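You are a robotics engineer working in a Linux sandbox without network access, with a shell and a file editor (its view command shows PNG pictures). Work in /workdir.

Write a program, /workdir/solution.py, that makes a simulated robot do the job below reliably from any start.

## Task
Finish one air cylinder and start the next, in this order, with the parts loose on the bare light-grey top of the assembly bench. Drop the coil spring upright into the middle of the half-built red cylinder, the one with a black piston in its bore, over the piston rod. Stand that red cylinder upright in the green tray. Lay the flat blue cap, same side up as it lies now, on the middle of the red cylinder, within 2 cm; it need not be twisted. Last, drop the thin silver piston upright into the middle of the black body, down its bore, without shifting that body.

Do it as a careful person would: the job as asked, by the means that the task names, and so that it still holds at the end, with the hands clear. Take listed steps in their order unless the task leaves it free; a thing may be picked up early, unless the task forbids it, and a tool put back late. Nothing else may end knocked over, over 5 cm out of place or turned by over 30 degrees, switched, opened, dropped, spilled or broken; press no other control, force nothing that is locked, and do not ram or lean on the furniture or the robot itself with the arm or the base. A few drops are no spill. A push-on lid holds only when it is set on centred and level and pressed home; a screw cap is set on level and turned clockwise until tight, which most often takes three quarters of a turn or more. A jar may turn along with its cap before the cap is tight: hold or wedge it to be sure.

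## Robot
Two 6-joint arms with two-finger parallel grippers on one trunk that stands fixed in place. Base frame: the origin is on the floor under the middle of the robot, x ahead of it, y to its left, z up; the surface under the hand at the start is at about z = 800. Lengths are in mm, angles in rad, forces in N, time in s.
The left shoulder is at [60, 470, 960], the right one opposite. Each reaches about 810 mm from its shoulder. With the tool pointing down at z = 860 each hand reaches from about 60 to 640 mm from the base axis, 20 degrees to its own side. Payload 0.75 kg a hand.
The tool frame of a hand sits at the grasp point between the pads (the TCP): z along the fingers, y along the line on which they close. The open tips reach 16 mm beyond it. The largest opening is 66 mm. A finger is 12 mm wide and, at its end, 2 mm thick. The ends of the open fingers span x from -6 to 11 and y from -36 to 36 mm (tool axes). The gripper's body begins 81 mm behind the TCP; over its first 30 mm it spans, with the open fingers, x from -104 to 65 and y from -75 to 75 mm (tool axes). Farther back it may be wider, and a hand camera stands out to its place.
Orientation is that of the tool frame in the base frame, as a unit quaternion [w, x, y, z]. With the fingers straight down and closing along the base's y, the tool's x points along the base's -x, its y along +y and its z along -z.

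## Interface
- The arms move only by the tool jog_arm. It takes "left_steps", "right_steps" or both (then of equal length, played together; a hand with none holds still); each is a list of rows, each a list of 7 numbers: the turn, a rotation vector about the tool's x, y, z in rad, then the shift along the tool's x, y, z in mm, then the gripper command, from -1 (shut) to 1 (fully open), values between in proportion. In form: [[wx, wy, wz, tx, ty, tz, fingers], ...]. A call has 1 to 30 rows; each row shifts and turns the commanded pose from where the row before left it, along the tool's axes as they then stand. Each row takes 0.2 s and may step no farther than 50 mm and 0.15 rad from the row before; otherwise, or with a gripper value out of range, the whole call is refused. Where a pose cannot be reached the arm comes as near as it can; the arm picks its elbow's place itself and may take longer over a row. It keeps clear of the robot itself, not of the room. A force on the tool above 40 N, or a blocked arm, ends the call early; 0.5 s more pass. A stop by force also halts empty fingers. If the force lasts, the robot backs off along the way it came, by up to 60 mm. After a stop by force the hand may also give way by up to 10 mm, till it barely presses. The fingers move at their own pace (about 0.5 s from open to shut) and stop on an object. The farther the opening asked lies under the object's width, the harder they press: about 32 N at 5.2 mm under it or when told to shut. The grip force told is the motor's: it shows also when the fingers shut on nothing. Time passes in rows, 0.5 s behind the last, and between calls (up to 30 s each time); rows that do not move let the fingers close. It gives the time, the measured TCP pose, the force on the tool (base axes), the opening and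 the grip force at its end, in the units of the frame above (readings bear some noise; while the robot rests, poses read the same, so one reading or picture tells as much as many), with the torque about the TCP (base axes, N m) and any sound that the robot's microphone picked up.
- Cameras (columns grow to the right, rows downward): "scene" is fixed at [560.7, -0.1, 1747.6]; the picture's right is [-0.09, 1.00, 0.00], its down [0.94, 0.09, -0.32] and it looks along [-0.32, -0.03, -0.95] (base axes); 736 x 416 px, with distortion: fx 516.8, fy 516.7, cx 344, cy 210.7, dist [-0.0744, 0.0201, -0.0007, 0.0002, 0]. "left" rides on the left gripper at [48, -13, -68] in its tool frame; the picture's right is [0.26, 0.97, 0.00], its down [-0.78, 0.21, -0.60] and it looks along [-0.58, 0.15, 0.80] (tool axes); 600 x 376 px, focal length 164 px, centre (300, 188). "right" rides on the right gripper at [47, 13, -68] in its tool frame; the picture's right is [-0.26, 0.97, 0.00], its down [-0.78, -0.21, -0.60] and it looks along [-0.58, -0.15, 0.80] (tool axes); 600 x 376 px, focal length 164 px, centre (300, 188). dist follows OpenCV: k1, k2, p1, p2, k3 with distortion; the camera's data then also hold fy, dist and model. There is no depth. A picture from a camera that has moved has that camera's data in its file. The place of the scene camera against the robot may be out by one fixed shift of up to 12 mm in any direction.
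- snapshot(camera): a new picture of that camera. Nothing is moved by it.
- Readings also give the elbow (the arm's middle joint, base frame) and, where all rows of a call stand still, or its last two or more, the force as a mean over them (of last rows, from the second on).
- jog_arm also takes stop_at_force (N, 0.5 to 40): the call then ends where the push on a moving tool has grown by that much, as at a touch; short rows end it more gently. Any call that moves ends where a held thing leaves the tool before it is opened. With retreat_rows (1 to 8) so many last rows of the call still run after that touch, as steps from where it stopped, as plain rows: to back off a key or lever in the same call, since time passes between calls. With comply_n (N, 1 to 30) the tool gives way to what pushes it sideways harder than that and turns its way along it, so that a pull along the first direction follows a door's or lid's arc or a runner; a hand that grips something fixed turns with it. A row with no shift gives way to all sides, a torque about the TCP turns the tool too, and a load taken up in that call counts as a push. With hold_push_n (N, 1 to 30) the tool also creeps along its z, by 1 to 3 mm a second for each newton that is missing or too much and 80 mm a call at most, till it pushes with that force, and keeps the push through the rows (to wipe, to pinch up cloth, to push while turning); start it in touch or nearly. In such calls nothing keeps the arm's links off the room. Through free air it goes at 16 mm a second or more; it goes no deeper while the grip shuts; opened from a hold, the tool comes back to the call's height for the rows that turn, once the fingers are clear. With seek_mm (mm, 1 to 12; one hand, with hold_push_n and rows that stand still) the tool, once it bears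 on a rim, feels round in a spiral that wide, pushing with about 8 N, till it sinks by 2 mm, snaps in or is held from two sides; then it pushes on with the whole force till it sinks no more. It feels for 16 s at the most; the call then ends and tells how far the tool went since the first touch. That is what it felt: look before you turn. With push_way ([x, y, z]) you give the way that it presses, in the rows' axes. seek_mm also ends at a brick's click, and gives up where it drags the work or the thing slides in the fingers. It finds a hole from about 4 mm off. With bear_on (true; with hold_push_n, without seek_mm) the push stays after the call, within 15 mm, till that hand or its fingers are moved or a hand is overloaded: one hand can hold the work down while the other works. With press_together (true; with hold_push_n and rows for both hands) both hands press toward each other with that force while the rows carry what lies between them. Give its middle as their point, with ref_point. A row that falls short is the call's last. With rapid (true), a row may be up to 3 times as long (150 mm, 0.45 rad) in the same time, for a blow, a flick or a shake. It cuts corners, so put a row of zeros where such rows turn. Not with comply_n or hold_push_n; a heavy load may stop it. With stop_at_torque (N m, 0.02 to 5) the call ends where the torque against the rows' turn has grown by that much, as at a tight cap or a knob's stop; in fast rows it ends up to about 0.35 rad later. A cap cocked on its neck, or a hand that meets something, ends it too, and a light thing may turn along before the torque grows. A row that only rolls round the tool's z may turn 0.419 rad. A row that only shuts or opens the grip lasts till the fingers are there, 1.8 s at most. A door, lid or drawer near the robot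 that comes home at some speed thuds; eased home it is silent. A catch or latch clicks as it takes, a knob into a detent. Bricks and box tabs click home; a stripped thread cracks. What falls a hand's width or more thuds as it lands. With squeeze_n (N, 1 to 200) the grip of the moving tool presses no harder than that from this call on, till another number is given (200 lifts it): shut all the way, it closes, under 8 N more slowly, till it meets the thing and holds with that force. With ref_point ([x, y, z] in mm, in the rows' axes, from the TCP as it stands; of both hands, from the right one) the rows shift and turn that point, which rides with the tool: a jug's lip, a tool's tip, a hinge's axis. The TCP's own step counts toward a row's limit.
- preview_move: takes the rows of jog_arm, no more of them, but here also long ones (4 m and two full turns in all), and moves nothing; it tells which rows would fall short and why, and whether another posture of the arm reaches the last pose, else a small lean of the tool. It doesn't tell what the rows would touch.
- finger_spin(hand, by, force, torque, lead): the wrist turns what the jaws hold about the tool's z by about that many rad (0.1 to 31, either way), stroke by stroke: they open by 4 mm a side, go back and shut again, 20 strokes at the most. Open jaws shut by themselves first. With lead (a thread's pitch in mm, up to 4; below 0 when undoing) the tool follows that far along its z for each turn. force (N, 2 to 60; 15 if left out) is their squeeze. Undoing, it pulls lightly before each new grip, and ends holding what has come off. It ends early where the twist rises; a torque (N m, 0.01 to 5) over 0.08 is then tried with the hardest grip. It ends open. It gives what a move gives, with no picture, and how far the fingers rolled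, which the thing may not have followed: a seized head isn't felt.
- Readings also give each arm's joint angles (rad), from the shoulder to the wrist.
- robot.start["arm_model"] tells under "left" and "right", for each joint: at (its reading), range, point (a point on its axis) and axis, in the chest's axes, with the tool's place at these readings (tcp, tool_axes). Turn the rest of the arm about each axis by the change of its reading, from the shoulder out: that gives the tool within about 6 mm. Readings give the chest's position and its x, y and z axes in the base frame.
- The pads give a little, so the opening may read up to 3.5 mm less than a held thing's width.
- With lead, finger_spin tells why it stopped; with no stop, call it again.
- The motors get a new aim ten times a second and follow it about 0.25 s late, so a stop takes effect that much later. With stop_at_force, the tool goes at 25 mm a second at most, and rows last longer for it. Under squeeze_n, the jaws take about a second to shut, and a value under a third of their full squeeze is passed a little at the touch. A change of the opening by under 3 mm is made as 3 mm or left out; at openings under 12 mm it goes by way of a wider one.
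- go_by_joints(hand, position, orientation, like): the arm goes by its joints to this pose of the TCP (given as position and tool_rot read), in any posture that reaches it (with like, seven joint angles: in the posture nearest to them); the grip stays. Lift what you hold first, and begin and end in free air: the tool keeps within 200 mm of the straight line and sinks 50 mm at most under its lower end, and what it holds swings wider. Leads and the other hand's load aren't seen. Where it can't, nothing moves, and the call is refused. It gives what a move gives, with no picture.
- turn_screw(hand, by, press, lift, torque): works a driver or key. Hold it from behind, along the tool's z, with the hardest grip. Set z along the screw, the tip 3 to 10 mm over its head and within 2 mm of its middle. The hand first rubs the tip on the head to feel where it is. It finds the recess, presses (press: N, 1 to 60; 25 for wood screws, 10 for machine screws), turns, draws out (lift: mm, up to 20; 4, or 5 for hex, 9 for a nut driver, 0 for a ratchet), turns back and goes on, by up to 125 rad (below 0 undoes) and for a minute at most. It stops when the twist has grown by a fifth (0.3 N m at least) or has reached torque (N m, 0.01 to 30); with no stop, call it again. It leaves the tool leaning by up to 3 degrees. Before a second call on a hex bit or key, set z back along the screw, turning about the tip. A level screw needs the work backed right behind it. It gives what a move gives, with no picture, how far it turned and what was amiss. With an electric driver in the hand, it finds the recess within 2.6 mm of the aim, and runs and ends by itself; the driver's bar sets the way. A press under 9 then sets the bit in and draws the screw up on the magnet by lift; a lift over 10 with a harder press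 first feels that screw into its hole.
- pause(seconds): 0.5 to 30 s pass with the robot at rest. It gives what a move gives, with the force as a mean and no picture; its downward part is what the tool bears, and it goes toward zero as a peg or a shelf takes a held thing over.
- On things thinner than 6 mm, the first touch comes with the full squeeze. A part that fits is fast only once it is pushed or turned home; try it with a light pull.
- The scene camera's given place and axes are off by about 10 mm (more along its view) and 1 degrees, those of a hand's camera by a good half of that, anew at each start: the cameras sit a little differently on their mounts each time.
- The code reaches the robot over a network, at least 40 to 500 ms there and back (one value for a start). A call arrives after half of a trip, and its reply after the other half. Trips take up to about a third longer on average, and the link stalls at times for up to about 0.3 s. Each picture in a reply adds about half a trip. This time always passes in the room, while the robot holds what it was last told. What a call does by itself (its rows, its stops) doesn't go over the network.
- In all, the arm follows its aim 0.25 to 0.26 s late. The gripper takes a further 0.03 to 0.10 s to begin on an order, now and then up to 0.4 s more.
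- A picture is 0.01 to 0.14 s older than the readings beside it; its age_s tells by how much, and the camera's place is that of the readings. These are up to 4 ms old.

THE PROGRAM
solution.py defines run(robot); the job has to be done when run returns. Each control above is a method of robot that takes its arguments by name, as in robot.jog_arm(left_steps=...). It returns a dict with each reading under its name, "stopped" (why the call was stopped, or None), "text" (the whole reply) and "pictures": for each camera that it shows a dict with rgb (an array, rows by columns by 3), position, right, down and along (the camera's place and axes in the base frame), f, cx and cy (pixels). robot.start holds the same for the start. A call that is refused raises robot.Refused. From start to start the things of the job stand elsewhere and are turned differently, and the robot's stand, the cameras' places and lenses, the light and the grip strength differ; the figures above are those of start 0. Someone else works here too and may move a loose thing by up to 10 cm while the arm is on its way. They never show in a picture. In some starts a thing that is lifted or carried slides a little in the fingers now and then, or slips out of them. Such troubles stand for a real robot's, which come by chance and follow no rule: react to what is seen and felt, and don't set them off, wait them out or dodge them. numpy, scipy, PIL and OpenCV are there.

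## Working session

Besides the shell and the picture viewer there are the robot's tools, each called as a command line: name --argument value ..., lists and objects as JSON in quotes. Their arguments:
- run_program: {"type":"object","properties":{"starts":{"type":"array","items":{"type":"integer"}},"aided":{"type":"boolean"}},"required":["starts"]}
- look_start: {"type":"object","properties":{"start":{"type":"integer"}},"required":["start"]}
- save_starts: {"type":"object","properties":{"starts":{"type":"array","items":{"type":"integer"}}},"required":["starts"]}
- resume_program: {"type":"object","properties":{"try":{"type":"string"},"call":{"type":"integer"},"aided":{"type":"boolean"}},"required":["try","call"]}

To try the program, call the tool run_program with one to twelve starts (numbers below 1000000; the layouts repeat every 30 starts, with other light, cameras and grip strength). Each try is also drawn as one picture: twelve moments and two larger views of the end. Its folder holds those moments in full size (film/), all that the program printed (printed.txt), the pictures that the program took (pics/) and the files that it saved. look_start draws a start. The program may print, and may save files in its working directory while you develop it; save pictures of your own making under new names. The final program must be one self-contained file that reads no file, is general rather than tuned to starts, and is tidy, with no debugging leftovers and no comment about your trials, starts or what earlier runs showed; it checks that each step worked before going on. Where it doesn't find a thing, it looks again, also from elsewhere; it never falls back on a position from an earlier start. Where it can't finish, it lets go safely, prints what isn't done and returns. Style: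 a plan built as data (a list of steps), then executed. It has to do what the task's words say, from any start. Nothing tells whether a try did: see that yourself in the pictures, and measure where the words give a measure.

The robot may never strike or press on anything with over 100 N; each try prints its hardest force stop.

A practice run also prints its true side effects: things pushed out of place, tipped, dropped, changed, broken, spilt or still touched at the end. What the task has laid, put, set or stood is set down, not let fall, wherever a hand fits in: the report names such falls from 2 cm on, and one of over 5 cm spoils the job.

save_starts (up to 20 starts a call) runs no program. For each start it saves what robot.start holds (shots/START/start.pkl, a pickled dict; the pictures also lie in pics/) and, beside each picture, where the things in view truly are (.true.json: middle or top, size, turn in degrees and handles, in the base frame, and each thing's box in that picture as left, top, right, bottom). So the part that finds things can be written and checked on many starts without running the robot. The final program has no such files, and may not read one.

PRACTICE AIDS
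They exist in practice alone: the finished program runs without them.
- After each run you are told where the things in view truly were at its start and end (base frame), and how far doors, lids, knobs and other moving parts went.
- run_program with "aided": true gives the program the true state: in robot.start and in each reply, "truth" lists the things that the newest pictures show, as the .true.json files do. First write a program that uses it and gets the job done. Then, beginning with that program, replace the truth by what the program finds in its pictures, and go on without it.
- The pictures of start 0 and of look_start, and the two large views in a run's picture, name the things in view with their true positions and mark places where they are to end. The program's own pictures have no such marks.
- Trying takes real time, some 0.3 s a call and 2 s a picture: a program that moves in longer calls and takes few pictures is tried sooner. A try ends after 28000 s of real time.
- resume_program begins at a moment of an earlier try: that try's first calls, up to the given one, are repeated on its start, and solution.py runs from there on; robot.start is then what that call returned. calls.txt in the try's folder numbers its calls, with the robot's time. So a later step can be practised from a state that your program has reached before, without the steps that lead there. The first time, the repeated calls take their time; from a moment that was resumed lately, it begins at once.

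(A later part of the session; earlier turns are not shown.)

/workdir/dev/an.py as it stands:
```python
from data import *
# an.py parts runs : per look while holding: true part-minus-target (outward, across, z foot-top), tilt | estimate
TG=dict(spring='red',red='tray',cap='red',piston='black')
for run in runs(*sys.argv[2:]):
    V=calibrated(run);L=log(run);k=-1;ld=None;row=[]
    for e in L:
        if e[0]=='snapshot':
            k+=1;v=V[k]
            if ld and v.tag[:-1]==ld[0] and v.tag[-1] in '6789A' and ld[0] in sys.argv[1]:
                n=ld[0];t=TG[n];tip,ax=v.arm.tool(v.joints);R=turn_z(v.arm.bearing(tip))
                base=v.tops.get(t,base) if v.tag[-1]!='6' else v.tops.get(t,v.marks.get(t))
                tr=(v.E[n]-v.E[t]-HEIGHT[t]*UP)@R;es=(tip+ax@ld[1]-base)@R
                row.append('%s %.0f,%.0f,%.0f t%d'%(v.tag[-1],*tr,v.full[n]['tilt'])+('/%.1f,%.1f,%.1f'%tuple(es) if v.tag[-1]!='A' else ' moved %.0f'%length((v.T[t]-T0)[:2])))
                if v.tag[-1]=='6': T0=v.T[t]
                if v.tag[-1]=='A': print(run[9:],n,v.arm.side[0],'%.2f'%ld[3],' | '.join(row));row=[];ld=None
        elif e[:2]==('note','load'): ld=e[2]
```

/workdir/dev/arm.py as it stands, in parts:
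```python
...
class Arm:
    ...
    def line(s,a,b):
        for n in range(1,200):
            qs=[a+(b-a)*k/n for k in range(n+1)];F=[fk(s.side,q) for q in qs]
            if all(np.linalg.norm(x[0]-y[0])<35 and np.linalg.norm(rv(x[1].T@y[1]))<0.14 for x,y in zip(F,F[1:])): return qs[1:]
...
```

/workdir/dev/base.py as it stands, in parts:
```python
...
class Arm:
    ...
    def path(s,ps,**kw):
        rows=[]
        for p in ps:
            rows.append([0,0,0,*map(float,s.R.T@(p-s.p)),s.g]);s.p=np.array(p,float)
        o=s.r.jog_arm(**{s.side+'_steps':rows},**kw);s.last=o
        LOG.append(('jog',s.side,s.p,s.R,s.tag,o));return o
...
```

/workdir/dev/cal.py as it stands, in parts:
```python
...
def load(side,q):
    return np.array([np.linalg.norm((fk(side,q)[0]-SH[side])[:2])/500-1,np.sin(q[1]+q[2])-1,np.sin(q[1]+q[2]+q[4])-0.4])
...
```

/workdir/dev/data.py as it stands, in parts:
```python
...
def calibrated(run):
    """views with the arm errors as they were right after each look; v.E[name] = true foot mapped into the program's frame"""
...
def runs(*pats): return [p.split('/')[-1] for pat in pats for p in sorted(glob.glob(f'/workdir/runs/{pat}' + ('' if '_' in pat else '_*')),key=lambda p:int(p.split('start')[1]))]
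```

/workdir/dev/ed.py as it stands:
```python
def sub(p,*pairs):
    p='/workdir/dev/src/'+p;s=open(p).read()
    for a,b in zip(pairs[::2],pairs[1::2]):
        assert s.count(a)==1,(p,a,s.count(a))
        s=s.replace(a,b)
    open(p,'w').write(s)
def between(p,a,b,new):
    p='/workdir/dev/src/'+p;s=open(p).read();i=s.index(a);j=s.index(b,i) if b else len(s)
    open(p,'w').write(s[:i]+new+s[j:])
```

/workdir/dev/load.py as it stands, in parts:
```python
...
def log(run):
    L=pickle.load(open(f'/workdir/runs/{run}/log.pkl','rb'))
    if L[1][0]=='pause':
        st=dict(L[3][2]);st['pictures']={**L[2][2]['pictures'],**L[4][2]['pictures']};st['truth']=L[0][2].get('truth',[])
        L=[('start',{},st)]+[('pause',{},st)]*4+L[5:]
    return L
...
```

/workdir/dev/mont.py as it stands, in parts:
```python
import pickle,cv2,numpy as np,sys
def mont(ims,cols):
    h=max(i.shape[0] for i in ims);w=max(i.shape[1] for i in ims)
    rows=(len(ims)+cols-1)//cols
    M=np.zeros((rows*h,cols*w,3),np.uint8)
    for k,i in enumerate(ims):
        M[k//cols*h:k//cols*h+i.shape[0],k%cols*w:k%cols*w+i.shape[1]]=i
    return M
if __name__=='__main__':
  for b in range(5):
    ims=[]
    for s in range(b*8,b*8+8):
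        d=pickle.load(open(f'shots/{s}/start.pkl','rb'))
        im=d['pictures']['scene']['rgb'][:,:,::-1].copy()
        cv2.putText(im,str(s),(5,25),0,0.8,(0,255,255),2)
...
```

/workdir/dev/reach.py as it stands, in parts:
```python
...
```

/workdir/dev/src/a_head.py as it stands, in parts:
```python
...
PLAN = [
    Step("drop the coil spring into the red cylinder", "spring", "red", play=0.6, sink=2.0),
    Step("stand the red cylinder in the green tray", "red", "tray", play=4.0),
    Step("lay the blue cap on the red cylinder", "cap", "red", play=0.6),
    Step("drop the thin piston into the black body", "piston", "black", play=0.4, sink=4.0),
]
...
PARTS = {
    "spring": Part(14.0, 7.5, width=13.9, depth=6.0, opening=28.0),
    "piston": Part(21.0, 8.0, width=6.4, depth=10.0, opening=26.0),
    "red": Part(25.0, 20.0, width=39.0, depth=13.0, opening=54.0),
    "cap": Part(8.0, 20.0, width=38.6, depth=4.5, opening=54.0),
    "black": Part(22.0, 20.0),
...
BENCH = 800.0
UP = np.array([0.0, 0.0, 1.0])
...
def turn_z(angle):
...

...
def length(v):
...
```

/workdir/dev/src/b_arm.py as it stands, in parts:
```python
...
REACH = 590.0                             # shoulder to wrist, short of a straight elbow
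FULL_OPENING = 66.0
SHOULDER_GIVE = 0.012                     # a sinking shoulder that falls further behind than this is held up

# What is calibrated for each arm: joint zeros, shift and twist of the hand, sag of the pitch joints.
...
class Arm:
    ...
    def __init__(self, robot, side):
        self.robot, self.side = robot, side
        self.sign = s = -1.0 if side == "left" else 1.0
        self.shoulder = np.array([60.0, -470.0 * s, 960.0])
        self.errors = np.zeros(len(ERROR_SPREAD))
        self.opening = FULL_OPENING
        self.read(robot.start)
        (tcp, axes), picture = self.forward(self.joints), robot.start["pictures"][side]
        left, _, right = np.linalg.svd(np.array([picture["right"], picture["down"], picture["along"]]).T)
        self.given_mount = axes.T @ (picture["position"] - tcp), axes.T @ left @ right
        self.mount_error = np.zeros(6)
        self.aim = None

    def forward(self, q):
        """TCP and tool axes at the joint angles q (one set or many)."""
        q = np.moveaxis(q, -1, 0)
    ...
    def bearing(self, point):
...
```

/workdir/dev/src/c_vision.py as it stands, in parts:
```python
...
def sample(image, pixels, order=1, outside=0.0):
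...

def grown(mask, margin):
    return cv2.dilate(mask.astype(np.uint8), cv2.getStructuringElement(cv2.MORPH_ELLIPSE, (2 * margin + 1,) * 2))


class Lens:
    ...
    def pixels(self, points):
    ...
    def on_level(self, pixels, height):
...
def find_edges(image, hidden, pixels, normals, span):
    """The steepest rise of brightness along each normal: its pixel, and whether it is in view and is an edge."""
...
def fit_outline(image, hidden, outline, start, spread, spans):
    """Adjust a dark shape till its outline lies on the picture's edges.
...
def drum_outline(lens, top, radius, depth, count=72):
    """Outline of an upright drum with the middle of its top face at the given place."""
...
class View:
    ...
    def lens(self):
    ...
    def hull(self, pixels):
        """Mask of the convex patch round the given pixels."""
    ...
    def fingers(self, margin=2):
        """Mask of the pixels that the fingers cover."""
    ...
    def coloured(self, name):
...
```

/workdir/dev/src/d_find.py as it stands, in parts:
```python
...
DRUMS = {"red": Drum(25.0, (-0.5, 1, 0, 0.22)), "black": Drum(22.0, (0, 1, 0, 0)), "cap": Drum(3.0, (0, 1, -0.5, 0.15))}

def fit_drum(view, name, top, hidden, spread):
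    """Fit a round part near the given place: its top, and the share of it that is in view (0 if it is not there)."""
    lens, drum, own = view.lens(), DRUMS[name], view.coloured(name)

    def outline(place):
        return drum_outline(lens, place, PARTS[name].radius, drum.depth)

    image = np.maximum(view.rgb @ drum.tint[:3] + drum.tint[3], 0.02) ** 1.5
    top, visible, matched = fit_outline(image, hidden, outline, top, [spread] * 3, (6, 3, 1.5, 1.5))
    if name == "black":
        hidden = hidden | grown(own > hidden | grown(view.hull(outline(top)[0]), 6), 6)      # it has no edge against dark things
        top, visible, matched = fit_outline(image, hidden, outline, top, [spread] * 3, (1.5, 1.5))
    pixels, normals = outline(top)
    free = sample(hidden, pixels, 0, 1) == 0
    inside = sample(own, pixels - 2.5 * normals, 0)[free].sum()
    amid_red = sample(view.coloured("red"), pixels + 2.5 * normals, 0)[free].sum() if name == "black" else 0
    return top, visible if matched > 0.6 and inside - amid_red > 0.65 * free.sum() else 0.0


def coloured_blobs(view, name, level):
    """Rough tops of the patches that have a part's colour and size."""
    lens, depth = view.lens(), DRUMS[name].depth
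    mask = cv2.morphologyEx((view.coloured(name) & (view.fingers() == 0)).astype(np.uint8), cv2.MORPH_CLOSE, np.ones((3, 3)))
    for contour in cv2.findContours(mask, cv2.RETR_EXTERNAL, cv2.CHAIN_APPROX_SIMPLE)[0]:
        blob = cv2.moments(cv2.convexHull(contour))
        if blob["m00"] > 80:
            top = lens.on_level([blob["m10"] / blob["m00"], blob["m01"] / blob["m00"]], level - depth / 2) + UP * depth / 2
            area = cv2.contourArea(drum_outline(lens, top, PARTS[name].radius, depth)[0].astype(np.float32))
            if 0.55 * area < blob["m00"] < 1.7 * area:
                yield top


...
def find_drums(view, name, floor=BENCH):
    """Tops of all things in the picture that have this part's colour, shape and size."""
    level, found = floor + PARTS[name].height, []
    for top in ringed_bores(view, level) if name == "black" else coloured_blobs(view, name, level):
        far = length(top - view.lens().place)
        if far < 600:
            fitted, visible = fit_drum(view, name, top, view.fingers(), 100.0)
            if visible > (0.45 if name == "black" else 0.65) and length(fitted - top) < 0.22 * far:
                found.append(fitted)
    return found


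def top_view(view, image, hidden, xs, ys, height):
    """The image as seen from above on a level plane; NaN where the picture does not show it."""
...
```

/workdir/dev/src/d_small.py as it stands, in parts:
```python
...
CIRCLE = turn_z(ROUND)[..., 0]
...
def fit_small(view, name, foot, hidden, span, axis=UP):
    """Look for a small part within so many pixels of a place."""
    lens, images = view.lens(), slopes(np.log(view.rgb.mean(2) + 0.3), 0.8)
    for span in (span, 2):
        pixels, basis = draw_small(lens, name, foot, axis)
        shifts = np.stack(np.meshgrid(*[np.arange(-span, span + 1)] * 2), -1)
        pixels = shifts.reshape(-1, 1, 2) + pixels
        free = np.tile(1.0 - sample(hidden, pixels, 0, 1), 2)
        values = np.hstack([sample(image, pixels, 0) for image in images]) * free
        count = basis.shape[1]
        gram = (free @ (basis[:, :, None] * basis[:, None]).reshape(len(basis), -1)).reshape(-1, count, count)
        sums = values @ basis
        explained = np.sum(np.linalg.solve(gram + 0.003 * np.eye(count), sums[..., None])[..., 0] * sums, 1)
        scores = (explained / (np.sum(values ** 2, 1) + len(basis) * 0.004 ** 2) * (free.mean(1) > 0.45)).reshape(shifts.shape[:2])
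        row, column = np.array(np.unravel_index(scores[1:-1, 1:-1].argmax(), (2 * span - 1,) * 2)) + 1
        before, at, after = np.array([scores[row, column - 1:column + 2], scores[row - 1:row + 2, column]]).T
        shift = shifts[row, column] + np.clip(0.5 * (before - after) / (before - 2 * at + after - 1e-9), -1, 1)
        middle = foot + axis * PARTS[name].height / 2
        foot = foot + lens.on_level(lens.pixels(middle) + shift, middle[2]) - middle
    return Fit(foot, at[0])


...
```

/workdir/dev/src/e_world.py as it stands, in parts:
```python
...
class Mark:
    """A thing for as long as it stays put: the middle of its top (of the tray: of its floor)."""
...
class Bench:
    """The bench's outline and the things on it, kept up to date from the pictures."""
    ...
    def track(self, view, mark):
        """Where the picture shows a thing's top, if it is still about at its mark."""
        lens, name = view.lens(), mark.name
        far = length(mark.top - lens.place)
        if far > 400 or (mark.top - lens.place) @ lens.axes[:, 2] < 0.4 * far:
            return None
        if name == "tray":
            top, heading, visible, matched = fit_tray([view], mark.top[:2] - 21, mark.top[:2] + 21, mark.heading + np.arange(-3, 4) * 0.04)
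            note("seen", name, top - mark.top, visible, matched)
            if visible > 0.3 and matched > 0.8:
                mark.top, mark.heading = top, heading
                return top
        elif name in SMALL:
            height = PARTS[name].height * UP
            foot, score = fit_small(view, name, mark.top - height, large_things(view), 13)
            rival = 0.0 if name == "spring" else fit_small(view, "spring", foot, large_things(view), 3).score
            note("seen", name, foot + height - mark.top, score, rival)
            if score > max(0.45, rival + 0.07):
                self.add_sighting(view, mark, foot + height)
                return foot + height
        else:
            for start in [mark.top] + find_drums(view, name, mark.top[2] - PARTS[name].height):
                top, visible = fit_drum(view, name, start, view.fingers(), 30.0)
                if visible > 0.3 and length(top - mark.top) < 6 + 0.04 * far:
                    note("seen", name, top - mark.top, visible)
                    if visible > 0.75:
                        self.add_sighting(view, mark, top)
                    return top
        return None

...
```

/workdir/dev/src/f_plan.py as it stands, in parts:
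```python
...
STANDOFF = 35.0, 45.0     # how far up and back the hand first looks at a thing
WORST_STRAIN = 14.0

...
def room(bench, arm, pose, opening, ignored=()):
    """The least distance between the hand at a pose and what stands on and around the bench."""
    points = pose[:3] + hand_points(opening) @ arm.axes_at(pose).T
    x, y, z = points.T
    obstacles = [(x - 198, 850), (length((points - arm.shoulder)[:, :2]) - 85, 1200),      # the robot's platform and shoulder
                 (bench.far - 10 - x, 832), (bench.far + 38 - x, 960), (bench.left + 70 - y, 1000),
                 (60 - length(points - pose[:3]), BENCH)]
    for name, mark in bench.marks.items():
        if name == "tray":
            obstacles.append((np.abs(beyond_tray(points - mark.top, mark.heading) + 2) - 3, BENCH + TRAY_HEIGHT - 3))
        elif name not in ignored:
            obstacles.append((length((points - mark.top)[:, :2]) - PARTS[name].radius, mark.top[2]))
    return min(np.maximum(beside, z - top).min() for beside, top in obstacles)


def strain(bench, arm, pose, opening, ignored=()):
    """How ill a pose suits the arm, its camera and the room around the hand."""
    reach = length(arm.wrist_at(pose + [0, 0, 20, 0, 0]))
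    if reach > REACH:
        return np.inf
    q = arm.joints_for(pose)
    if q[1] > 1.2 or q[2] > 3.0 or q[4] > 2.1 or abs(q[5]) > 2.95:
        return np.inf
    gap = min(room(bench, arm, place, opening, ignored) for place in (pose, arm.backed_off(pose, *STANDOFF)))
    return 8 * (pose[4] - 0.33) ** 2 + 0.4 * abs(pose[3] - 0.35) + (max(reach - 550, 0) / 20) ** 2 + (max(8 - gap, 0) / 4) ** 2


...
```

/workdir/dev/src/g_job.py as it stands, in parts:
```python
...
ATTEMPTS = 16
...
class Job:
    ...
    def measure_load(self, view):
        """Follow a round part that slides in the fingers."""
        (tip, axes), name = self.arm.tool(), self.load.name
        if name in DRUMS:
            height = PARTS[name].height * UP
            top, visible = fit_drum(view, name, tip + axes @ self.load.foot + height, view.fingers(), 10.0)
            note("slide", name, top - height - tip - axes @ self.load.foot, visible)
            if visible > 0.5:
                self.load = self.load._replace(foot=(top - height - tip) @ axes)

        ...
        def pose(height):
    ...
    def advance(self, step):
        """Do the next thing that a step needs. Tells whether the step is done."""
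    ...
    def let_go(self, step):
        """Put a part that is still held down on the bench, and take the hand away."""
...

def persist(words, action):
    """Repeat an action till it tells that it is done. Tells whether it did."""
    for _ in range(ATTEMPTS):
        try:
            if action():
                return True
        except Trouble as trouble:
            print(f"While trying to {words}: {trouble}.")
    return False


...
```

```bash
cd /workdir/dev; cat > o4.py <<'E'
from data import *
run=sys.argv[1];V=calibrated(run);ims=[]
for i,v in enumerate(V):
    if v.tag in('piston7','piston8') and len(ims)<4:
        L=v.lens();top=v.E['black']+22*UP;name='black';hidden=v.fingers();own=v.coloured(name);drum=DRUMS[name]
        outline=lambda p:drum_outline(L,p,20,22)
        image = np.maximum(v.rgb @ drum.tint[:3] + drum.tint[3], 0.02) ** 1.5
        t,vis,m=fit_outline(image, hidden, outline, top, [30] * 3, (6, 3, 1.5, 1.5))
        h2 = hidden | grown(own > hidden | grown(v.hull(outline(t)[0]), 6), 6)
        t2,vis2,m2=fit_outline(image, h2, outline, t, [30] * 3, (1.5, 1.5))
        print(i,t-top,vis,m,t2-top,vis2,m2)
        c=L.pixels(top).round().astype(int);im=(v.rgb**0.6*255).astype(np.uint8)[:,:,::-1].copy();im[h2>0,2]//=2
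        im=cv2.resize(im[c[1]-45:c[1]+45,c[0]-45:c[0]+45],None,fx=5,fy=5,interpolation=cv2.INTER_CUBIC)
        for p in outline(t2)[0]: cv2.circle(im,tuple(((p-c+45.5)*5).astype(int).tolist()),1,(0,255,255),-1)
        ims.append(im)
cv2.imwrite('a.png',mont(ims,4))
E
python o4.py 019_start66
```

```text
41 [  2.78  -0.29 -19.75] 0.4027777777777778 0.6206896551724138 [  3.07  -0.5  -18.78] 0.1111111111111111 1.0
48 [-2.54  0.53  7.58] 0.4166666666666667 0.6 [ 1.48 -0.56 -0.22] 0.2222222222222222 1.0
51 [-2.72  1.19  8.77] 0.4027777777777778 0.6551724137931034 [ 1.51 -0.09 -0.32] 0.18055555555555555 1.0
63 [  3.19  -0.55 -20.04] 0.4166666666666667 0.6333333333333333 [  2.74  -0.49 -18.26] 0.125 1.0
```

View /workdir/dev/a.png

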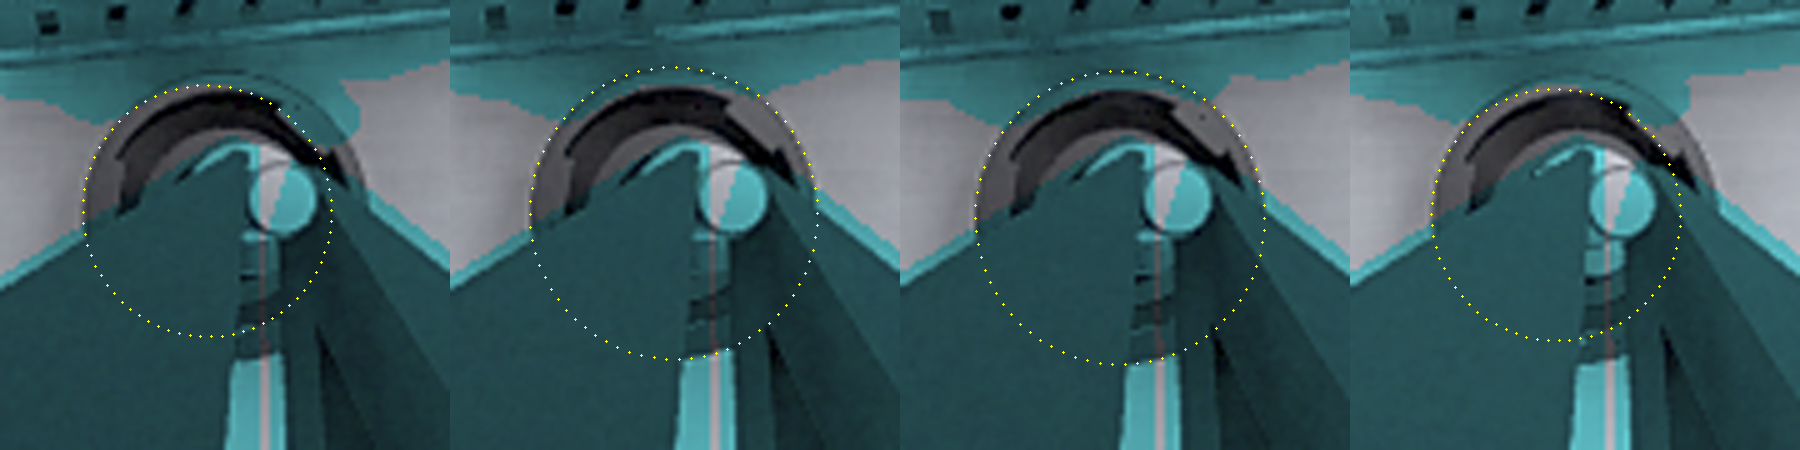

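```bash
cd /workdir/dev; nproc; cat > o5.py <<'E'
from data import *
P=[];rs=np.arange(7,23,0.25)
for run in runs('016','017','019_start60','019_start62','019_start63','019_start66'):
    for v in calibrated(run)[:48]:
        if v.tag=='piston6':
            L=v.lens();top,vis=fit_drum(v,'black',v.E['black']+22*UP,v.fingers(),30.)
            if vis>0.75:
                p=np.median(sample(v.rgb[...,1]**1.5,L.pixels(top+rs[:,None,None]*CIRCLE)),1);g=np.gradient(p)
                f=lambda a,b,s:(lambda w:(w*rs).sum()/w.sum())(np.maximum(s*g,0)**2*(rs>a)*(rs<b))
                print(run,(top-v.E['black']).round(1),'%.2f %.2f %.2f %.2f'%(f(7,11,1),f(11,15,-1),f(15.5,18.5,1),f(18.5,23,1)),(p[[0,15,30,47,62]]**(2/3)*255).round());break
E
python o5.py
```

```text
2
016_start52 [-1.1 -0.7 20.8] 8.95 12.32 17.38 20.08 [  6.  41.   4.  40. 104.]
016_start54 [ 3.5 -0.7 21.9] 8.98 12.23 17.47 20.06 [ 10.  78.  12.  74. 181.]
017_start56 [ 1.  -0.  21.2] 8.89 12.34 17.41 20.02 [  8.  70.   9.  64. 163.]
017_start57 [ 0.6  0.7 20.9] 8.90 12.28 17.32 20.04 [  5.  50.   5.  46. 124.]
017_start59 [ 1.3  0.  21.6] 8.94 12.23 17.43 20.02 [  6.  52.   5.  47. 126.]
019_start60 [-0.6  0.3 21. ] 8.90 12.27 17.38 20.00 [  8.  66.   7.  60. 157.]
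019_start62 [ 0.2 -1.4 21.8] 8.97 12.23 17.33 20.03 [  8.  51.   3.  49. 140.]
019_start63 [-0.  -0.4 21.7] 8.96 12.17 17.36 20.04 [  5.  46.   5.  45. 128.]
```

```bash
cd /workdir/dev; cat > o6.py <<'E'
from data import *
import os
if not os.path.exists('G.pkl'):
    G=[]
    for run in runs('014','015','016','017','019'):
        for i,v in enumerate(calibrated(run)[:70]):
            v.arm.robot=None;v.run,v.i=run,i;del v.rgb;G.append(v)
    pickle.dump(G,open('G.pkl','wb'))
def allviews():
    for v in pickle.load(open('G.pkl','rb')):
        v.rgb=v.picture['rgb'].astype(np.float32)/255;yield v;del v.rgb
if __name__=='__main__':
    R={}
    for v in allviews():
        for n,tags in (('black',('piston6','piston7','piston8','pistonA')),('red',('spring6','spring7','spring8','springA','red2','red3','cap6')),('cap',('cap2','cap3','capA'))):
            if v.tag in tags and n in v.marks and n in v.E and length((v.marks[n]-v.E[n])[:2])<8:
                B=Bench([]);m=Mark(n,v.marks[n]);t=B.track(v,m);L=v.lens()
                R.setdefault(v.tag,[]).append((v.run,v.i,None if t is None else ((L.on_level(L.pixels(t),m.top[2])-v.E[n])@turn_z(v.arm.bearing(t)))[:2]))
    for tag,r in R.items():
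        ref={a:c for a,b,c in R.get(tag[:-1]+'6',[]) if c is not None} if tag[-1] in '78' else {}
        e=np.array([c-ref.get(a,0) for a,b,c in r if c is not None]);print(tag,len(r),'lost',[(a[9:],b) for a,b,c in r if c is None],np.median(e,0),np.percentile(np.abs(e-np.median(e,0)),[68,95],0).ravel())
    pickle.dump(R,open(sys.argv[1],'wb'))
E
python o6.py R0.pkl; python - <<'E'
from ed import *
between('d_find.py','def fit_drum','def coloured_blobs','''def fit_drum(view, name, top, spread):
    """Fit a round part near the given place: its top, and the share of it that is in view (0 if it is not there)."""
    lens, drum, own, hidden = view.lens(), DRUMS[name], view.coloured(name), view.fingers()

    def outline(place):
        pixels, normals = drum_outline(lens, place, PARTS[name].radius, drum.depth)
        if name != "black":
            return pixels, normals
        ring, outward = drum_outline(lens, place, BLACK_RING, 0.0, count=48)
        return np.r_[pixels, ring], np.r_[normals, -outward]

    image = np.maximum(view.rgb @ drum.tint[:3] + drum.tint[3], 0.02) ** 1.5
    top, visible, _ = fit_outline(image, hidden, outline, top, [spread, spread, 1.0], (6, 3, 2))
    spreads = [spread, spread, spread if visible > 0.6 else 3.0]      # a short arc does not tell the distance
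    if name == "black":
        hidden = hidden | grown(own > hidden | grown(view.hull(outline(top)[0]), 6), 6)      # it has no edge against dark things
    top, visible, matched = fit_outline(image, hidden, outline, top, spreads, (2, 1.5, 1.5))
    pixels, normals = outline(top)
    free = sample(hidden, pixels, 0, 1) == 0
    inside = sample(own, pixels - 2.5 * normals, 0)[free].sum()
    amid_red = sample(view.coloured("red"), pixels + 2.5 * normals, 0)[free].sum() if name == "black" else 0
    return top, visible if matched > 0.6 and inside - amid_red > 0.65 * free.sum() else 0.0


''')
sub('d_find.py','fit_drum(view, name, top, view.fingers(), 100.0)','fit_drum(view, name, top, 100.0)','0.15))}\n','0.15))}\nBLACK_RING = 12.25        # outer radius of the lighter ring round the black body\'s bore\n')
sub('e_world.py','start, view.fingers(), 30.0)','start, 30.0)')
sub('g_job.py','height, view.fingers(), 10.0)','height, 10.0)')
E
python o6.py R1.pkl
```

```text
spring6 30 lost [] [ 0.04 -0.04] [1.58 0.8  3.09 1.77]
spring7 43 lost [] [ 0.07 -0.07] [0.34 0.3  0.81 0.55]
spring8 44 lost [] [ 0.07 -0.14] [0.38 0.25 0.73 0.57]
springA 30 lost [] [0.03 0.12] [1.5  0.48 2.56 2.13]
red2 30 lost [] [0.64 0.09] [2.   0.62 4.53 2.1 ]
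red3 30 lost [] [0.56 0.04] [2.12 0.75 4.26 2.12]
cap2 26 lost [('45', 44)] [ 0.2  -0.19] [2.02 0.92 3.74 2.82]
cap3 25 lost [] [ 0.06 -0.24] [2.02 1.02 3.8  2.87]
cap6 26 lost [('65', 34)] [ 0.83 -0.17] [2.04 1.39 4.96 2.85]
capA 25 lost [('45', 42)] [0.47 0.07] [1.94 1.38 4.65 2.53]
piston6 26 lost [] [0.42 0.75] [0.9  1.28 2.22 2.87]
piston7 31 lost [('66', 41), ('66', 48), ('66', 51), ('66', 63), ('66', 66)] [ 0.06 -0.13] [0.31 0.21 0.54 0.44]
piston8 35 lost [] [-0.08  0.09] [0.3  0.24 0.56 0.44]
pistonA 21 lost [] [0.34 0.91] [1.25 1.59 2.16 3.82]
spring6 30 lost [] [ 0.04 -0.04] [1.58 0.79 3.09 1.77]
spring7 43 lost [] [ 0.03 -0.07] [0.33 0.3  0.84 0.55]
spring8 44 lost [] [ 0.08 -0.14] [0.38 0.25 0.73 0.57]
springA 30 lost [] [0.03 0.12] [1.5  0.48 2.56 2.13]
red2 30 lost [] [0.64 0.09] [2.   0.62 4.53 2.1 ]
red3 30 lost [] [0.56 0.04] [2.12 0.75 4.26 2.12]
cap2 26 lost [('45', 44)] [ 0.2  -0.19] [2.02 0.92 3.74 2.82]
cap3 25 lost [] [ 0.06 -0.24] [2.02 1.02 3.8  2.87]
cap6 26 lost [('65', 34)] [ 0.83 -0.18] [2.06 1.39 5.14 2.85]
capA 25 lost [('45', 42)] [0.47 0.07] [1.94 1.38 4.65 2.53]
piston6 26 lost [] [0.31 0.74] [0.91 1.28 2.15 2.9 ]
piston7 31 lost [('66', 41), ('66', 48), ('66', 51), ('66', 63), ('66', 66)] [ 0.03 -0.09] [0.27 0.2  0.75 0.44]
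piston8 35 lost [] [-0.05  0.08] [0.26 0.22 0.61 0.42]
pistonA 21 lost [] [0.33 0.9 ] [1.21 1.52 2.12 3.7 ]
```

```bash
cd /workdir/dev; cat > o7.py <<'E'
from o6 import *
for v in allviews():
    if v.tag in('piston7','piston8') and 'black' in v.E:
        st=v.marks.get('black',v.E['black']+22*UP);t,vis=fit_drum(v,'black',st,30.)
        if vis<0.36: print(v.run,v.i,t-st,'%.2f'%vis)
E
python o7.py
```

```text
016_start53 61 [-0.83 -0.84 -0.51] 0.00
016_start53 62 [-1.32  6.65  0.06] 0.00
016_start53 63 [-1.08  9.66  0.15] 0.00
016_start53 64 [-1.34  7.9   0.09] 0.00
016_start53 65 [-2.54  6.2   0.04] 0.00
016_start53 66 [-0.36 10.4   0.43] 0.00
019_start66 41 [ 0.16 -0.07  0.03] 0.19
019_start66 48 [ 0.8  -1.48 -0.13] 0.23
019_start66 51 [ 0.11 -0.51 -0.83] 0.00
019_start66 63 [-2.04 -0.1   0.48] 0.00
019_start66 66 [-2.17  0.25 -0.46] 0.00
```

```bash
cd /workdir/dev; cat > o7.py <<'E'
from o6 import *
import load
fo=load.fit_outline
def spy(image,hidden,outline,*a):
    global last
    r=fo(image,hidden,outline,*a);last=(image,hidden,outline,r);return r
load.fit_outline=spy;ims=[]
for v in allviews():
    if (v.run[9:],v.i) in (('66',41),('66',51),('66',63),('53',61)):
        st=v.marks.get('black',v.E['black']+22*UP);t,vis=fit_drum(v,'black',st,30.);image,h2,outline,r=last;print(r[1:],vis)
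        c=v.lens().pixels(st).round().astype(int);im=(v.rgb**0.6*255).astype(np.uint8)[:,:,::-1].copy();im[h2>0,2]//=2
        im=cv2.resize(im[c[1]-40:c[1]+40,c[0]-40:c[0]+40],None,fx=5,fy=5,interpolation=cv2.INTER_CUBIC)
        P,Nn=outline(t);e,vi,fd=find_edges(image,h2,P,Nn,1.5)
        for p,a,b in zip(P,vi,fd): cv2.circle(im,tuple(((p-c+40.5)*5).astype(int).tolist()),2,(0,255,0) if b else (0,0,255) if a else (0,255,255),-1)
        ims.append(im)
cv2.imwrite('a.png',mont(ims,4))
E
python o7.py
```

```text
(np.float64(0.35), np.float64(0.07142857142857142)) 0.0
(np.float64(0.19166666666666668), np.float64(0.9130434782608695)) 0.19166666666666668
(np.float64(0.10833333333333334), np.float64(0.5384615384615384)) 0.0
(np.float64(0.13333333333333333), np.float64(0.5)) 0.0
```

View /workdir/dev/a.png

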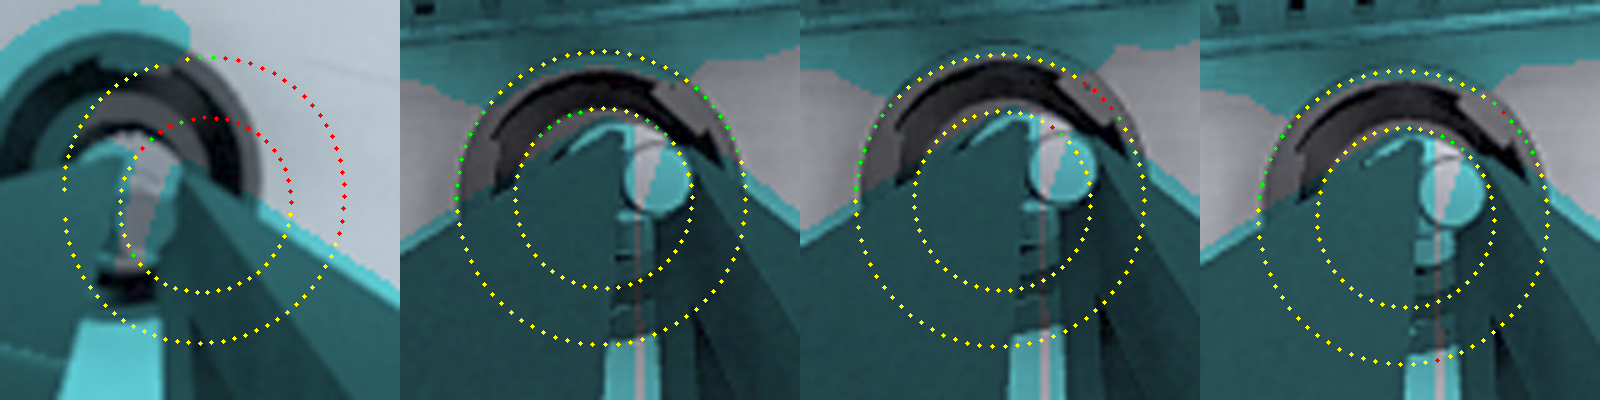

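```bash
cd /workdir/dev; cat w2.py; python - <<'E'
from ed import *
between('d_find.py','    top, visible, _ = fit_outline','    pixels, normals = outline(top)\n    free','''    (pixels, normals), shifts = outline(top), pixel_shifts(8).reshape(-1, 1, 2)
    outer, inner = (sample(np.log(image), pixels + shifts + side * normals) for side in (1.5, -1.5))
    free = sample(hidden, pixels + shifts, 0, 1) == 0
    best = np.sum(np.tanh(outer - inner) * free, 1).argmax()
    top = lens.on_level(lens.pixels(top) + shifts[best, 0], top[2])
    spreads = [spread, spread, spread if free[best].mean() > 0.65 else 3.0]      # a short arc does not tell the distance
    if name == "black":
        hidden = hidden | grown(own > hidden | grown(view.hull(outline(top)[0]), 6), 6)      # it has no edge against dark things
    top, visible, matched = fit_outline(image, hidden, outline, top, spreads, (2.5, 1.5, 1.5))
''')
sub('c_vision.py','def grown(','''def pixel_shifts(span):
    return np.stack(np.meshgrid(*[np.arange(-span, span + 1)] * 2), -1)


def grown(''')
sub('d_small.py','np.stack(np.meshgrid(*[np.arange(-span, span + 1)] * 2), -1)','pixel_shifts(span)')
sub('e_world.py','if visible > 0.3 and length','if visible > 0.15 and length')
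E
python o7.py; python o6.py R1.pkl
```

```text
from data import *
import time
ims=[];hit=tot=0;dz=[];t=0;n=0
for run in runs('013','014','015','016'):
    for i,v in enumerate(calibrated(run)[:75]):
        if 'black' not in v.E or v.tag not in('survey','search') and v.tag[-1] not in '06': continue
        lens=v.lens();top=v.E['black']+22*UP;p=drum_outline(lens,top,20,22)[0];hid=v.fingers()
        t-=time.time();F=find_drums(v,'black');t+=time.time();n+=1
        crop=lambda q,s:ims.append(cv2.putText(cv2.resize(cv2.getRectSubPix(v.picture['rgb'][:,:,::-1].copy(),(61,61),tuple(lens.pixels(q))),None,fx=2,fy=2),'%s:%d %s'%(run.split('start')[1],i,s),(2,12),0,0.4,(0,255,255)))
        ok=[f for f in F if length(f-top)<50]
        for f in F:
            if length(f-top)>=50: crop(f,'F %d'%f[0])
        if sample(hid,p,0,1).mean()<0.1 and length(top-lens.place)<450:
            tot+=1;hit+=bool(ok)
            if not ok: crop(top,'miss %d'%length(top-lens.place))
        if ok and '50' in run: dz.append(ok[0][2]-822)
print(hit,tot,t/n,np.array(dz));cv2.imwrite('a.png',mont(ims[:72],12))
(np.float64(0.4166666666666667), np.float64(0.14)) 0.0
(np.float64(0.23333333333333334), np.float64(0.8214285714285714)) 0.23333333333333334
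(np.float64(0.2), np.float64(0.9583333333333334)) 0.2
(np.float64(0.19166666666666668), np.float64(0.9130434782608695)) 0.19166666666666668
spring6 30 lost [] [ 0.04 -0.04] [1.58 0.79 3.09 1.77]
spring7 43 lost [] [ 0.03 -0.07] [0.33 0.3  0.84 0.55]
spring8 44 lost [] [ 0.07 -0.14] [0.37 0.25 0.72 0.56]
springA 30 lost [] [0.03 0.12] [1.5  0.48 2.56 2.13]
red2 30 lost [] [0.64 0.09] [2.   0.62 4.53 2.1 ]
red3 30 lost [] [0.56 0.04] [2.12 0.75 4.26 2.12]
cap2 26 lost [('45', 44)] [ 0.2  -0.19] [2.02 0.92 3.74 2.82]
cap3 25 lost [] [ 0.06 -0.24] [2.02 1.02 3.8  2.87]
cap6 26 lost [] [ 0.87 -0.27] [1.81 1.39 4.9  2.77]
capA 25 lost [('45', 42)] [0.47 0.07] [1.94 1.38 4.65 2.53]
piston6 26 lost [] [0.31 0.74] [0.91 1.28 2.15 2.9 ]
piston7 31 lost [] [ 0.08 -0.12] [0.26 0.22 0.64 0.48]
piston8 35 lost [] [-0.05  0.08] [0.26 0.22 0.6  0.42]
pistonA 21 lost [] [0.33 0.9 ] [1.21 1.52 2.12 3.7 ]
```

```bash
cd /workdir/dev; cat > w2.py <<'E'
from o6 import *
ims=[];S={n:[0,0,0] for n in DRUMS}
for v in allviews():
    if v.tag not in('survey','search'): continue
    lens=v.lens();hid=v.fingers()
    crop=lambda q,s:ims.append(cv2.putText(cv2.resize(cv2.getRectSubPix(v.picture['rgb'][:,:,::-1].copy(),(61,61),tuple(lens.pixels(q))),None,fx=2,fy=2),'%s:%d %s'%(v.run[9:],v.i,s),(2,12),0,0.4,(0,255,255)))
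    for n in DRUMS:
        if n not in v.E: continue
        top=v.E[n]+HEIGHT[n]*UP;p=drum_outline(lens,top,20,DRUMS[n].depth)[0]
        if v.E[n][2]>802: continue
        F=find_drums(v,n);ok=[f for f in F if length(f-top)<50]
        for f in F:
            if length(f-top)>=50: crop(f,'F %d'%f[0]);S[n][2]+=1
        if sample(hid,p,0,1).mean()<0.1 and length(top-lens.place)<450:
            S[n][1]+=1;S[n][0]+=bool(ok)
            if not ok: crop(top,'m %d'%length(top-lens.place))
print(S);cv2.imwrite('a.png',mont(ims[:72],12))
E
python w2.py; python - <<'E'
import pickle
R=pickle.load(open('/workdir/dev/R1.pkl','rb'))
print([r for t in('red2','cap6','capA') for r in R[t] if '65' in r[0]])
E
```

```text
{'red': [205, 205, 0], 'black': [193, 194, 0], 'cap': [226, 226, 0]}
[('019_start65', 24, array([-0.75102559,  0.24561435])), ('019_start65', 34, array([ 2.11288922, -1.032308  ])), ('019_start65', 36, array([ 1.38597546, -1.27392306])), ('019_start65', 38, array([ 2.08068813, -1.45816777]))]
```

View /workdir/dev/a.png

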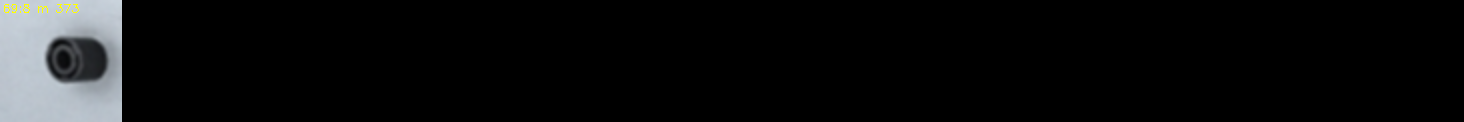

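```bash
cd /workdir/dev; cat > o2.py <<'E'
from data import *
ims=[]
for run,ks in (('019_start61',(3,7)),('019_start66',(3,7)),('019_start68',(3,8))):
    V=[v for v in calibrated(run) if v.tag=='survey'];o=[e for e in log(run) if e[:2]==('note','outline')][-1];far,left=o[2]+350,o[4]
    for k in ks:
        v=V[k];h=v.fingers(4)
        t=np.stack([top_view(v,v.rgb[...,c],h,np.arange(far+200,far-100,-1.25),np.arange(left+150,left-950,-1.25),BENCH+32) for c in (2,1,0)],-1)
        t=(np.nan_to_num(t)*255).astype(np.uint8)
        for d in range(0,1000,100): cv2.line(t,(int((150+d)/1.25),150),(int((150+d)/1.25),170),(0,255,255))
        for d in (0,50,100): t[int((200-d)/1.25),::6]=(0,255,255)
        ims.append(t)
cv2.imwrite('a.png',mont(ims,2))
E
python o2.py
```

```text
(no output)
```

View /workdir/dev/a.png

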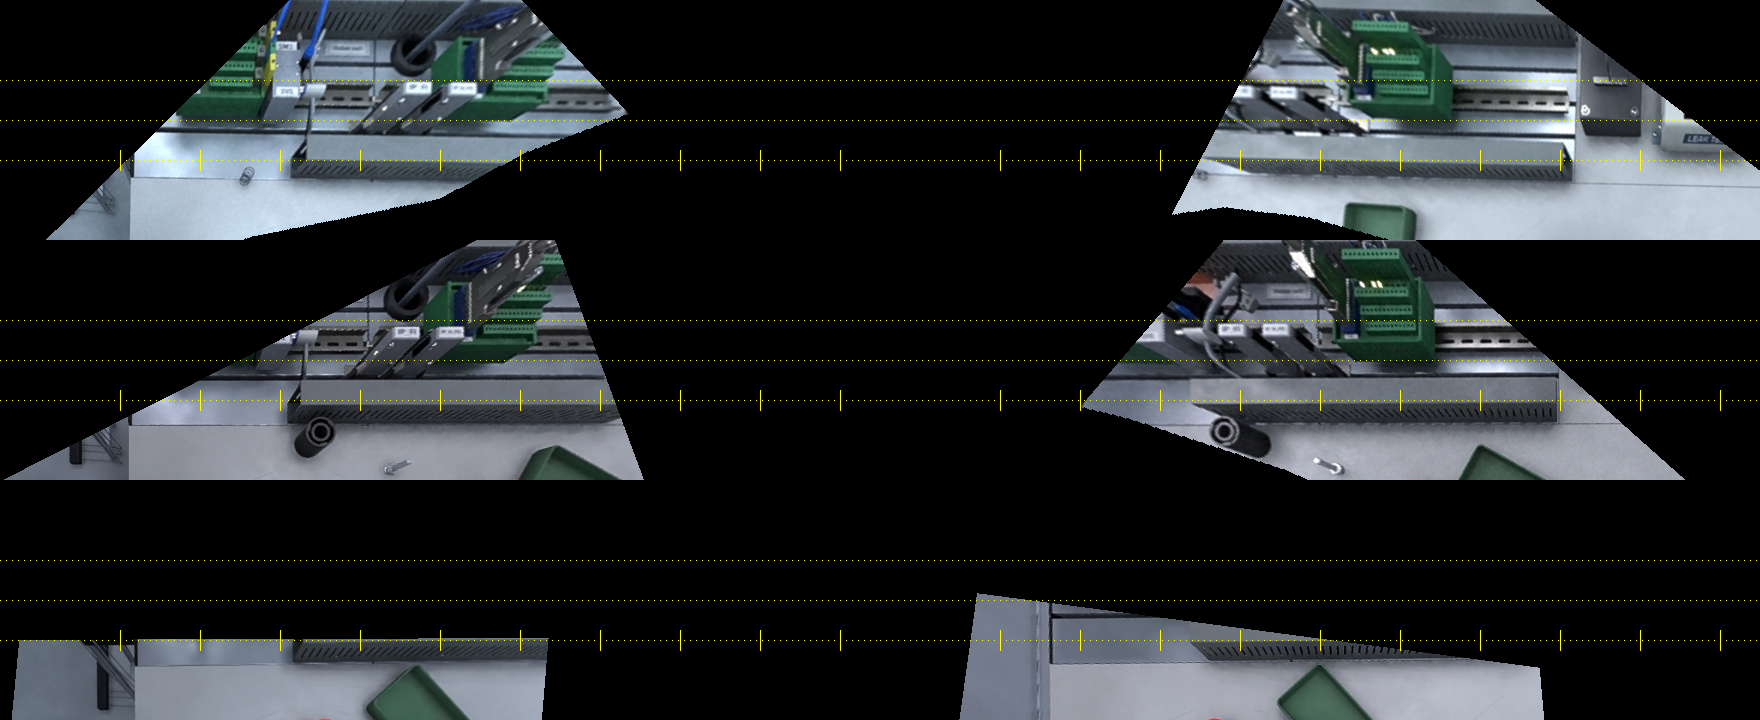

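```bash
cd /workdir/dev; python - <<'E'
from ed import *
between('f_plan.py','    obstacles = [','    for name, mark in bench.marks.items():\n        if name == "tray"','''    obstacles = [                                                               # distance beside it, and its top
        (x - 198, 850),                                                         # the robot's platform
        (length((points - arm.shoulder)[:, :2]) - 85, 1200),                    # the arm's own base
        (np.maximum(bench.far - 4 - x, y - bench.left + 220), 832),             # the cable duct
        (bench.far + 42 - x, 960),                                              # the fittings behind it
        (bench.left + 70 - y, 1000),                                            # the next station
        (60 - length(points - pose[:3]), BENCH)]                                # the bench, but for the fingers
''')
sub('f_plan.py','WORST_STRAIN = 14.0','WORST_STRAIN = 30.0','abs(pose[3] - 0.35)','abs(pose[3] - arm.favoured_turn)')
sub('b_arm.py','        self.aim = None\n\n    def forward','        self.aim = None\n        self.favoured_turn = FAVOURED_TURNS[0]\n\n    def forward',
'FULL_OPENING = 66.0\n','FULL_OPENING = 66.0\nFAVOURED_TURNS = (0.35, 0.9, 1.5)         # of the hand: at first, and after more and more setbacks\n')
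between('g_job.py','\n\ndef persist',None,'''
    def persist(self, words, action):
        """Repeat an action till it tells that it is done. Tells whether it did."""
        setbacks = 0
        for _ in range(ATTEMPTS):
            for arm in self.arms:
                arm.favoured_turn = FAVOURED_TURNS[setbacks // 3 % len(FAVOURED_TURNS)]
            try:
                if action():
                    return True
            except Trouble as trouble:
                print(f"While trying to {words}: {trouble}.")
                setbacks += 1
        return False


def run(robot):
    job, steps = Job(robot), list(PLAN)
    if job.persist("survey the bench", job.survey):
        while steps and job.persist(steps[0].words, lambda: job.advance(steps[0])):
            steps.pop(0)
    job.let_go(steps[0] if steps else None)
    for step in steps:
        print(f"Not done: {step.words}.")
''')
E
python t7.py 019_start61 019_start63 019_start66 016_start50; ./b.sh; python an.py spring,piston 019_start60 019_start62 019_start63 019_start65 019_start67 019_start68 019_start69
```

```text
019_start61 [262. 612. 488.] [237. 587. 445.] red:[ -0. -10.] black:[ 3. -8.] cap:[-1. -7.] tray:[-3. -9.] spring:[  2. -12.] piston:[ 2. -7.] -2
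   spring l 0.3 0.40 -> 0.1 red 0 0.3;   red l 0.3 0.35 -> 0.0 tray 0 0.3;   cap l 0.3 0.35 -> 0.0 red 0 0.3;   piston l 0.3 0.35 -> 0.0 black 0 0.3; t 11 3
019_start63 [170. 520. 436.] [194. 544. 459.] red:[1. 3.] black:[-0.  3.] cap:[1. 3.] tray:[1. 5.] spring:[0. 4.] piston:[1. 3.] -0
   spring l 0.3 0.35 -> 0.0 red 0 0.3;   red l 0.3 0.35 -> 0.1 tray 0 0.3;   cap l 0.3 0.35 -> 0.0 red 0 0.3;   piston l 0.3 0.35 -> 0.0 black 0 0.3; t 8 3
019_start66 [240. 590. 364.] [242. 592. 350.] red:[1. 1.] black:[0. 0.] cap:[2. 2.] tray:[2. 3.] spring:[1. 1.] piston:[1. 1.] -1
   spring r 0.3 0.35 -> 0.0 red 0 0.3;   red r 0.8 0.35 -> 0.0 tray 0 0.3;   cap r 0.3 0.35 -> 0.0 red 0 0.3;   piston l 0.2 0.60 -> 0.6 black 0 0.3; t 9 3
016_start50 [250. 600. 515.] [238. 588. 500.] red:[-3.  2.] black:[-4.  1.] cap:[-2.  2.] tray:[-3.  4.] spring:[-3.  1.] piston:[-3.  1.] -1
   spring l 0.3 0.35 -> 0.1 red 0 0.3;   red r 0.2 0.40 -> 0.1 tray 0 0.3;   cap r 0.3 0.40 -> 0.2 red 0 0.2;   piston l 0.3 0.35 -> 0.0 black 0 0.3; t 10 4
60 spring l 0.35 6 -42,-14,14 t1/-43.1,-14.2,13.6 | 7 1,0,10 t1/-0.1,0.3,9.8 | 8 1,0,3 t1/-0.2,-0.1,3.0 | 9 3,0,-1 t1/1.4,-0.4,-1.7 | A -1,-0,-18 t0 moved 0
60 piston l 0.35 6 -44,-15,22 t2/-43.3,-14.6,21.6 | 7 -1,-1,11 t1/-0.9,-0.2,10.9 | 8 0,0,3 t1/0.0,0.3,3.1 | 9 -1,0,-5 t1/-0.6,0.5,-3.9 | A -1,1,-19 t0 moved 1
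62 spring r 0.35 6 -42,13,14 t1/-42.2,13.6,15.1 | 7 -1,1,10 t0/-0.3,0.6,11.0 | 8 0,0,1 t0/0.4,0.3,2.8 | 9 -1,-1,-4 t0/-0.3,-1.0,-2.9 | A -1,-1,-18 t0 moved 0
62 piston r 0.40 6 -43,11,19 t1/-43.5,10.3,19.2 | 7 1,1,9 t1/0.5,0.4,9.3 | 8 0,-1,1 t0/-0.4,-0.7,1.8 | 8 1,-1,1 t0/0.4,0.1,1.8 | 9 -1,-1,-1 t0/-1.2,0.3,0.0 | A 1,-1,-19 t0 moved 0
63 spring l 0.35 6 -42,-14,14 t1/-42.8,-13.9,16.8 | 7 0,0,8 t1/-0.1,-0.2,10.8 | 8 0,0,-1 t1/-0.7,0.1,2.4 | 9 0,0,-5 t1/-0.4,-0.3,-1.9 | A 0,0,-18 t0 moved 0
63 piston l 0.35 6 -40,-17,19 t2/-40.8,-16.8,19.7 | 7 0,0,10 t1/-0.2,-0.4,9.8 | 8 1,-1,2 t1/0.5,-0.4,2.2 | 8 0,0,2 t1/-0.6,-0.1,1.8 | 9 1,0,-1 t2/0.4,0.2,-0.5 | A -1,-1,-19 t0 moved 1
65 spring l 0.35 6 -42,-13,18 t1/-43.1,-13.4,17.1 | 7 1,0,11 t1/-0.2,0.0,10.4 | 8 1,0,3 t0/-0.1,0.0,2.5 | 9 2,-0,-1 t0/0.8,-0.0,-1.7 | A -1,-0,-18 t0 moved 0
65 piston l 0.35 6 -40,-14,18 t1/-41.6,-14.4,20.4 | 7 1,-0,7 t1/0.5,0.0,9.3 | 8 2,-1,0 t0/1.0,-0.5,2.4 | 8 0,0,-1 t1/-0.8,-0.2,1.4 | 8 0,0,-1 t1/0.1,-0.5,1.6 | 9 1,1,-7 t1/0.5,-0.0,-4.4 | A 1,1,-19 t0 moved 1
67 spring l 0.50 6 -47,-10,15 t1/-45.8,-9.5,16.1 | 7 0,0,9 t1/0.0,-0.2,10.3 | 8 0,0,2 t0/0.5,0.2,3.5 | 9 -2,-1,-7 t1/-1.8,-0.3,-5.8 | A -2,-1,-18 t0 moved 0
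67 piston l 0.35 6 -42,-16,18 t1/-43.0,-15.7,17.8 | 7 1,-0,10 t1/-0.1,0.0,9.8 | 8 1,-0,4 t1/0.6,-0.1,2.9 | 9 1,1,-1 t3/-1.0,0.5,-1.6 | A 1,-0,-19 t0 moved 2
68 spring r 0.40 6 -43,14,14 t0/-42.9,14.9,13.6 | 7 -1,1,9 t0/-0.6,0.4,11.3 | 8 1,0,1 t1/1.2,0.2,1.5 | 8 0,0,0 t0/-0.2,-0.2,0.2 | 9 -1,-1,-3 t1/-0.9,-0.5,-3.1 | A -1,-1,-18 t0 moved 0
68 piston l 0.35 6 -44,-16,19 t2/-44.1,-15.4,19.3 | 7 -1,1,10 t1/-0.5,0.7,10.1 | 8 -1,-1,3 t1/-0.7,-0.1,2.8 | 8 0,0,3 t1/0.1,-0.3,2.6 | 9 1,-0,-1 t2/1.1,0.1,-0.8 | A -1,1,-19 t0 moved 0
69 spring l 0.60 6 -46,-10,16 t0/-45.4,-9.8,16.4 | 7 -1,1,9 t0/-0.6,0.5,9.3 | 8 1,-1,1 t0/0.1,-0.5,1.7 | 9 0,0,-3 t0/0.1,-0.1,-2.3 | A -1,-0,-18 t0 moved 0
69 piston l 0.45 6 -42,-16,22 t1/-42.5,-15.2,21.8 | 7 -1,-1,11 t0/-0.7,-0.4,10.6 | 8 0,0,3 t0/0.5,0.3,3.1 | 8 -0,-1,1 t1/-0.3,-0.9,0.4 | 8 0,0,0 t1/-0.1,0.3,-0.1 | 9 -1,-1,-4 t1/-0.6,0.1,-4.4 | A 1,1,-19 t0 moved 0
```

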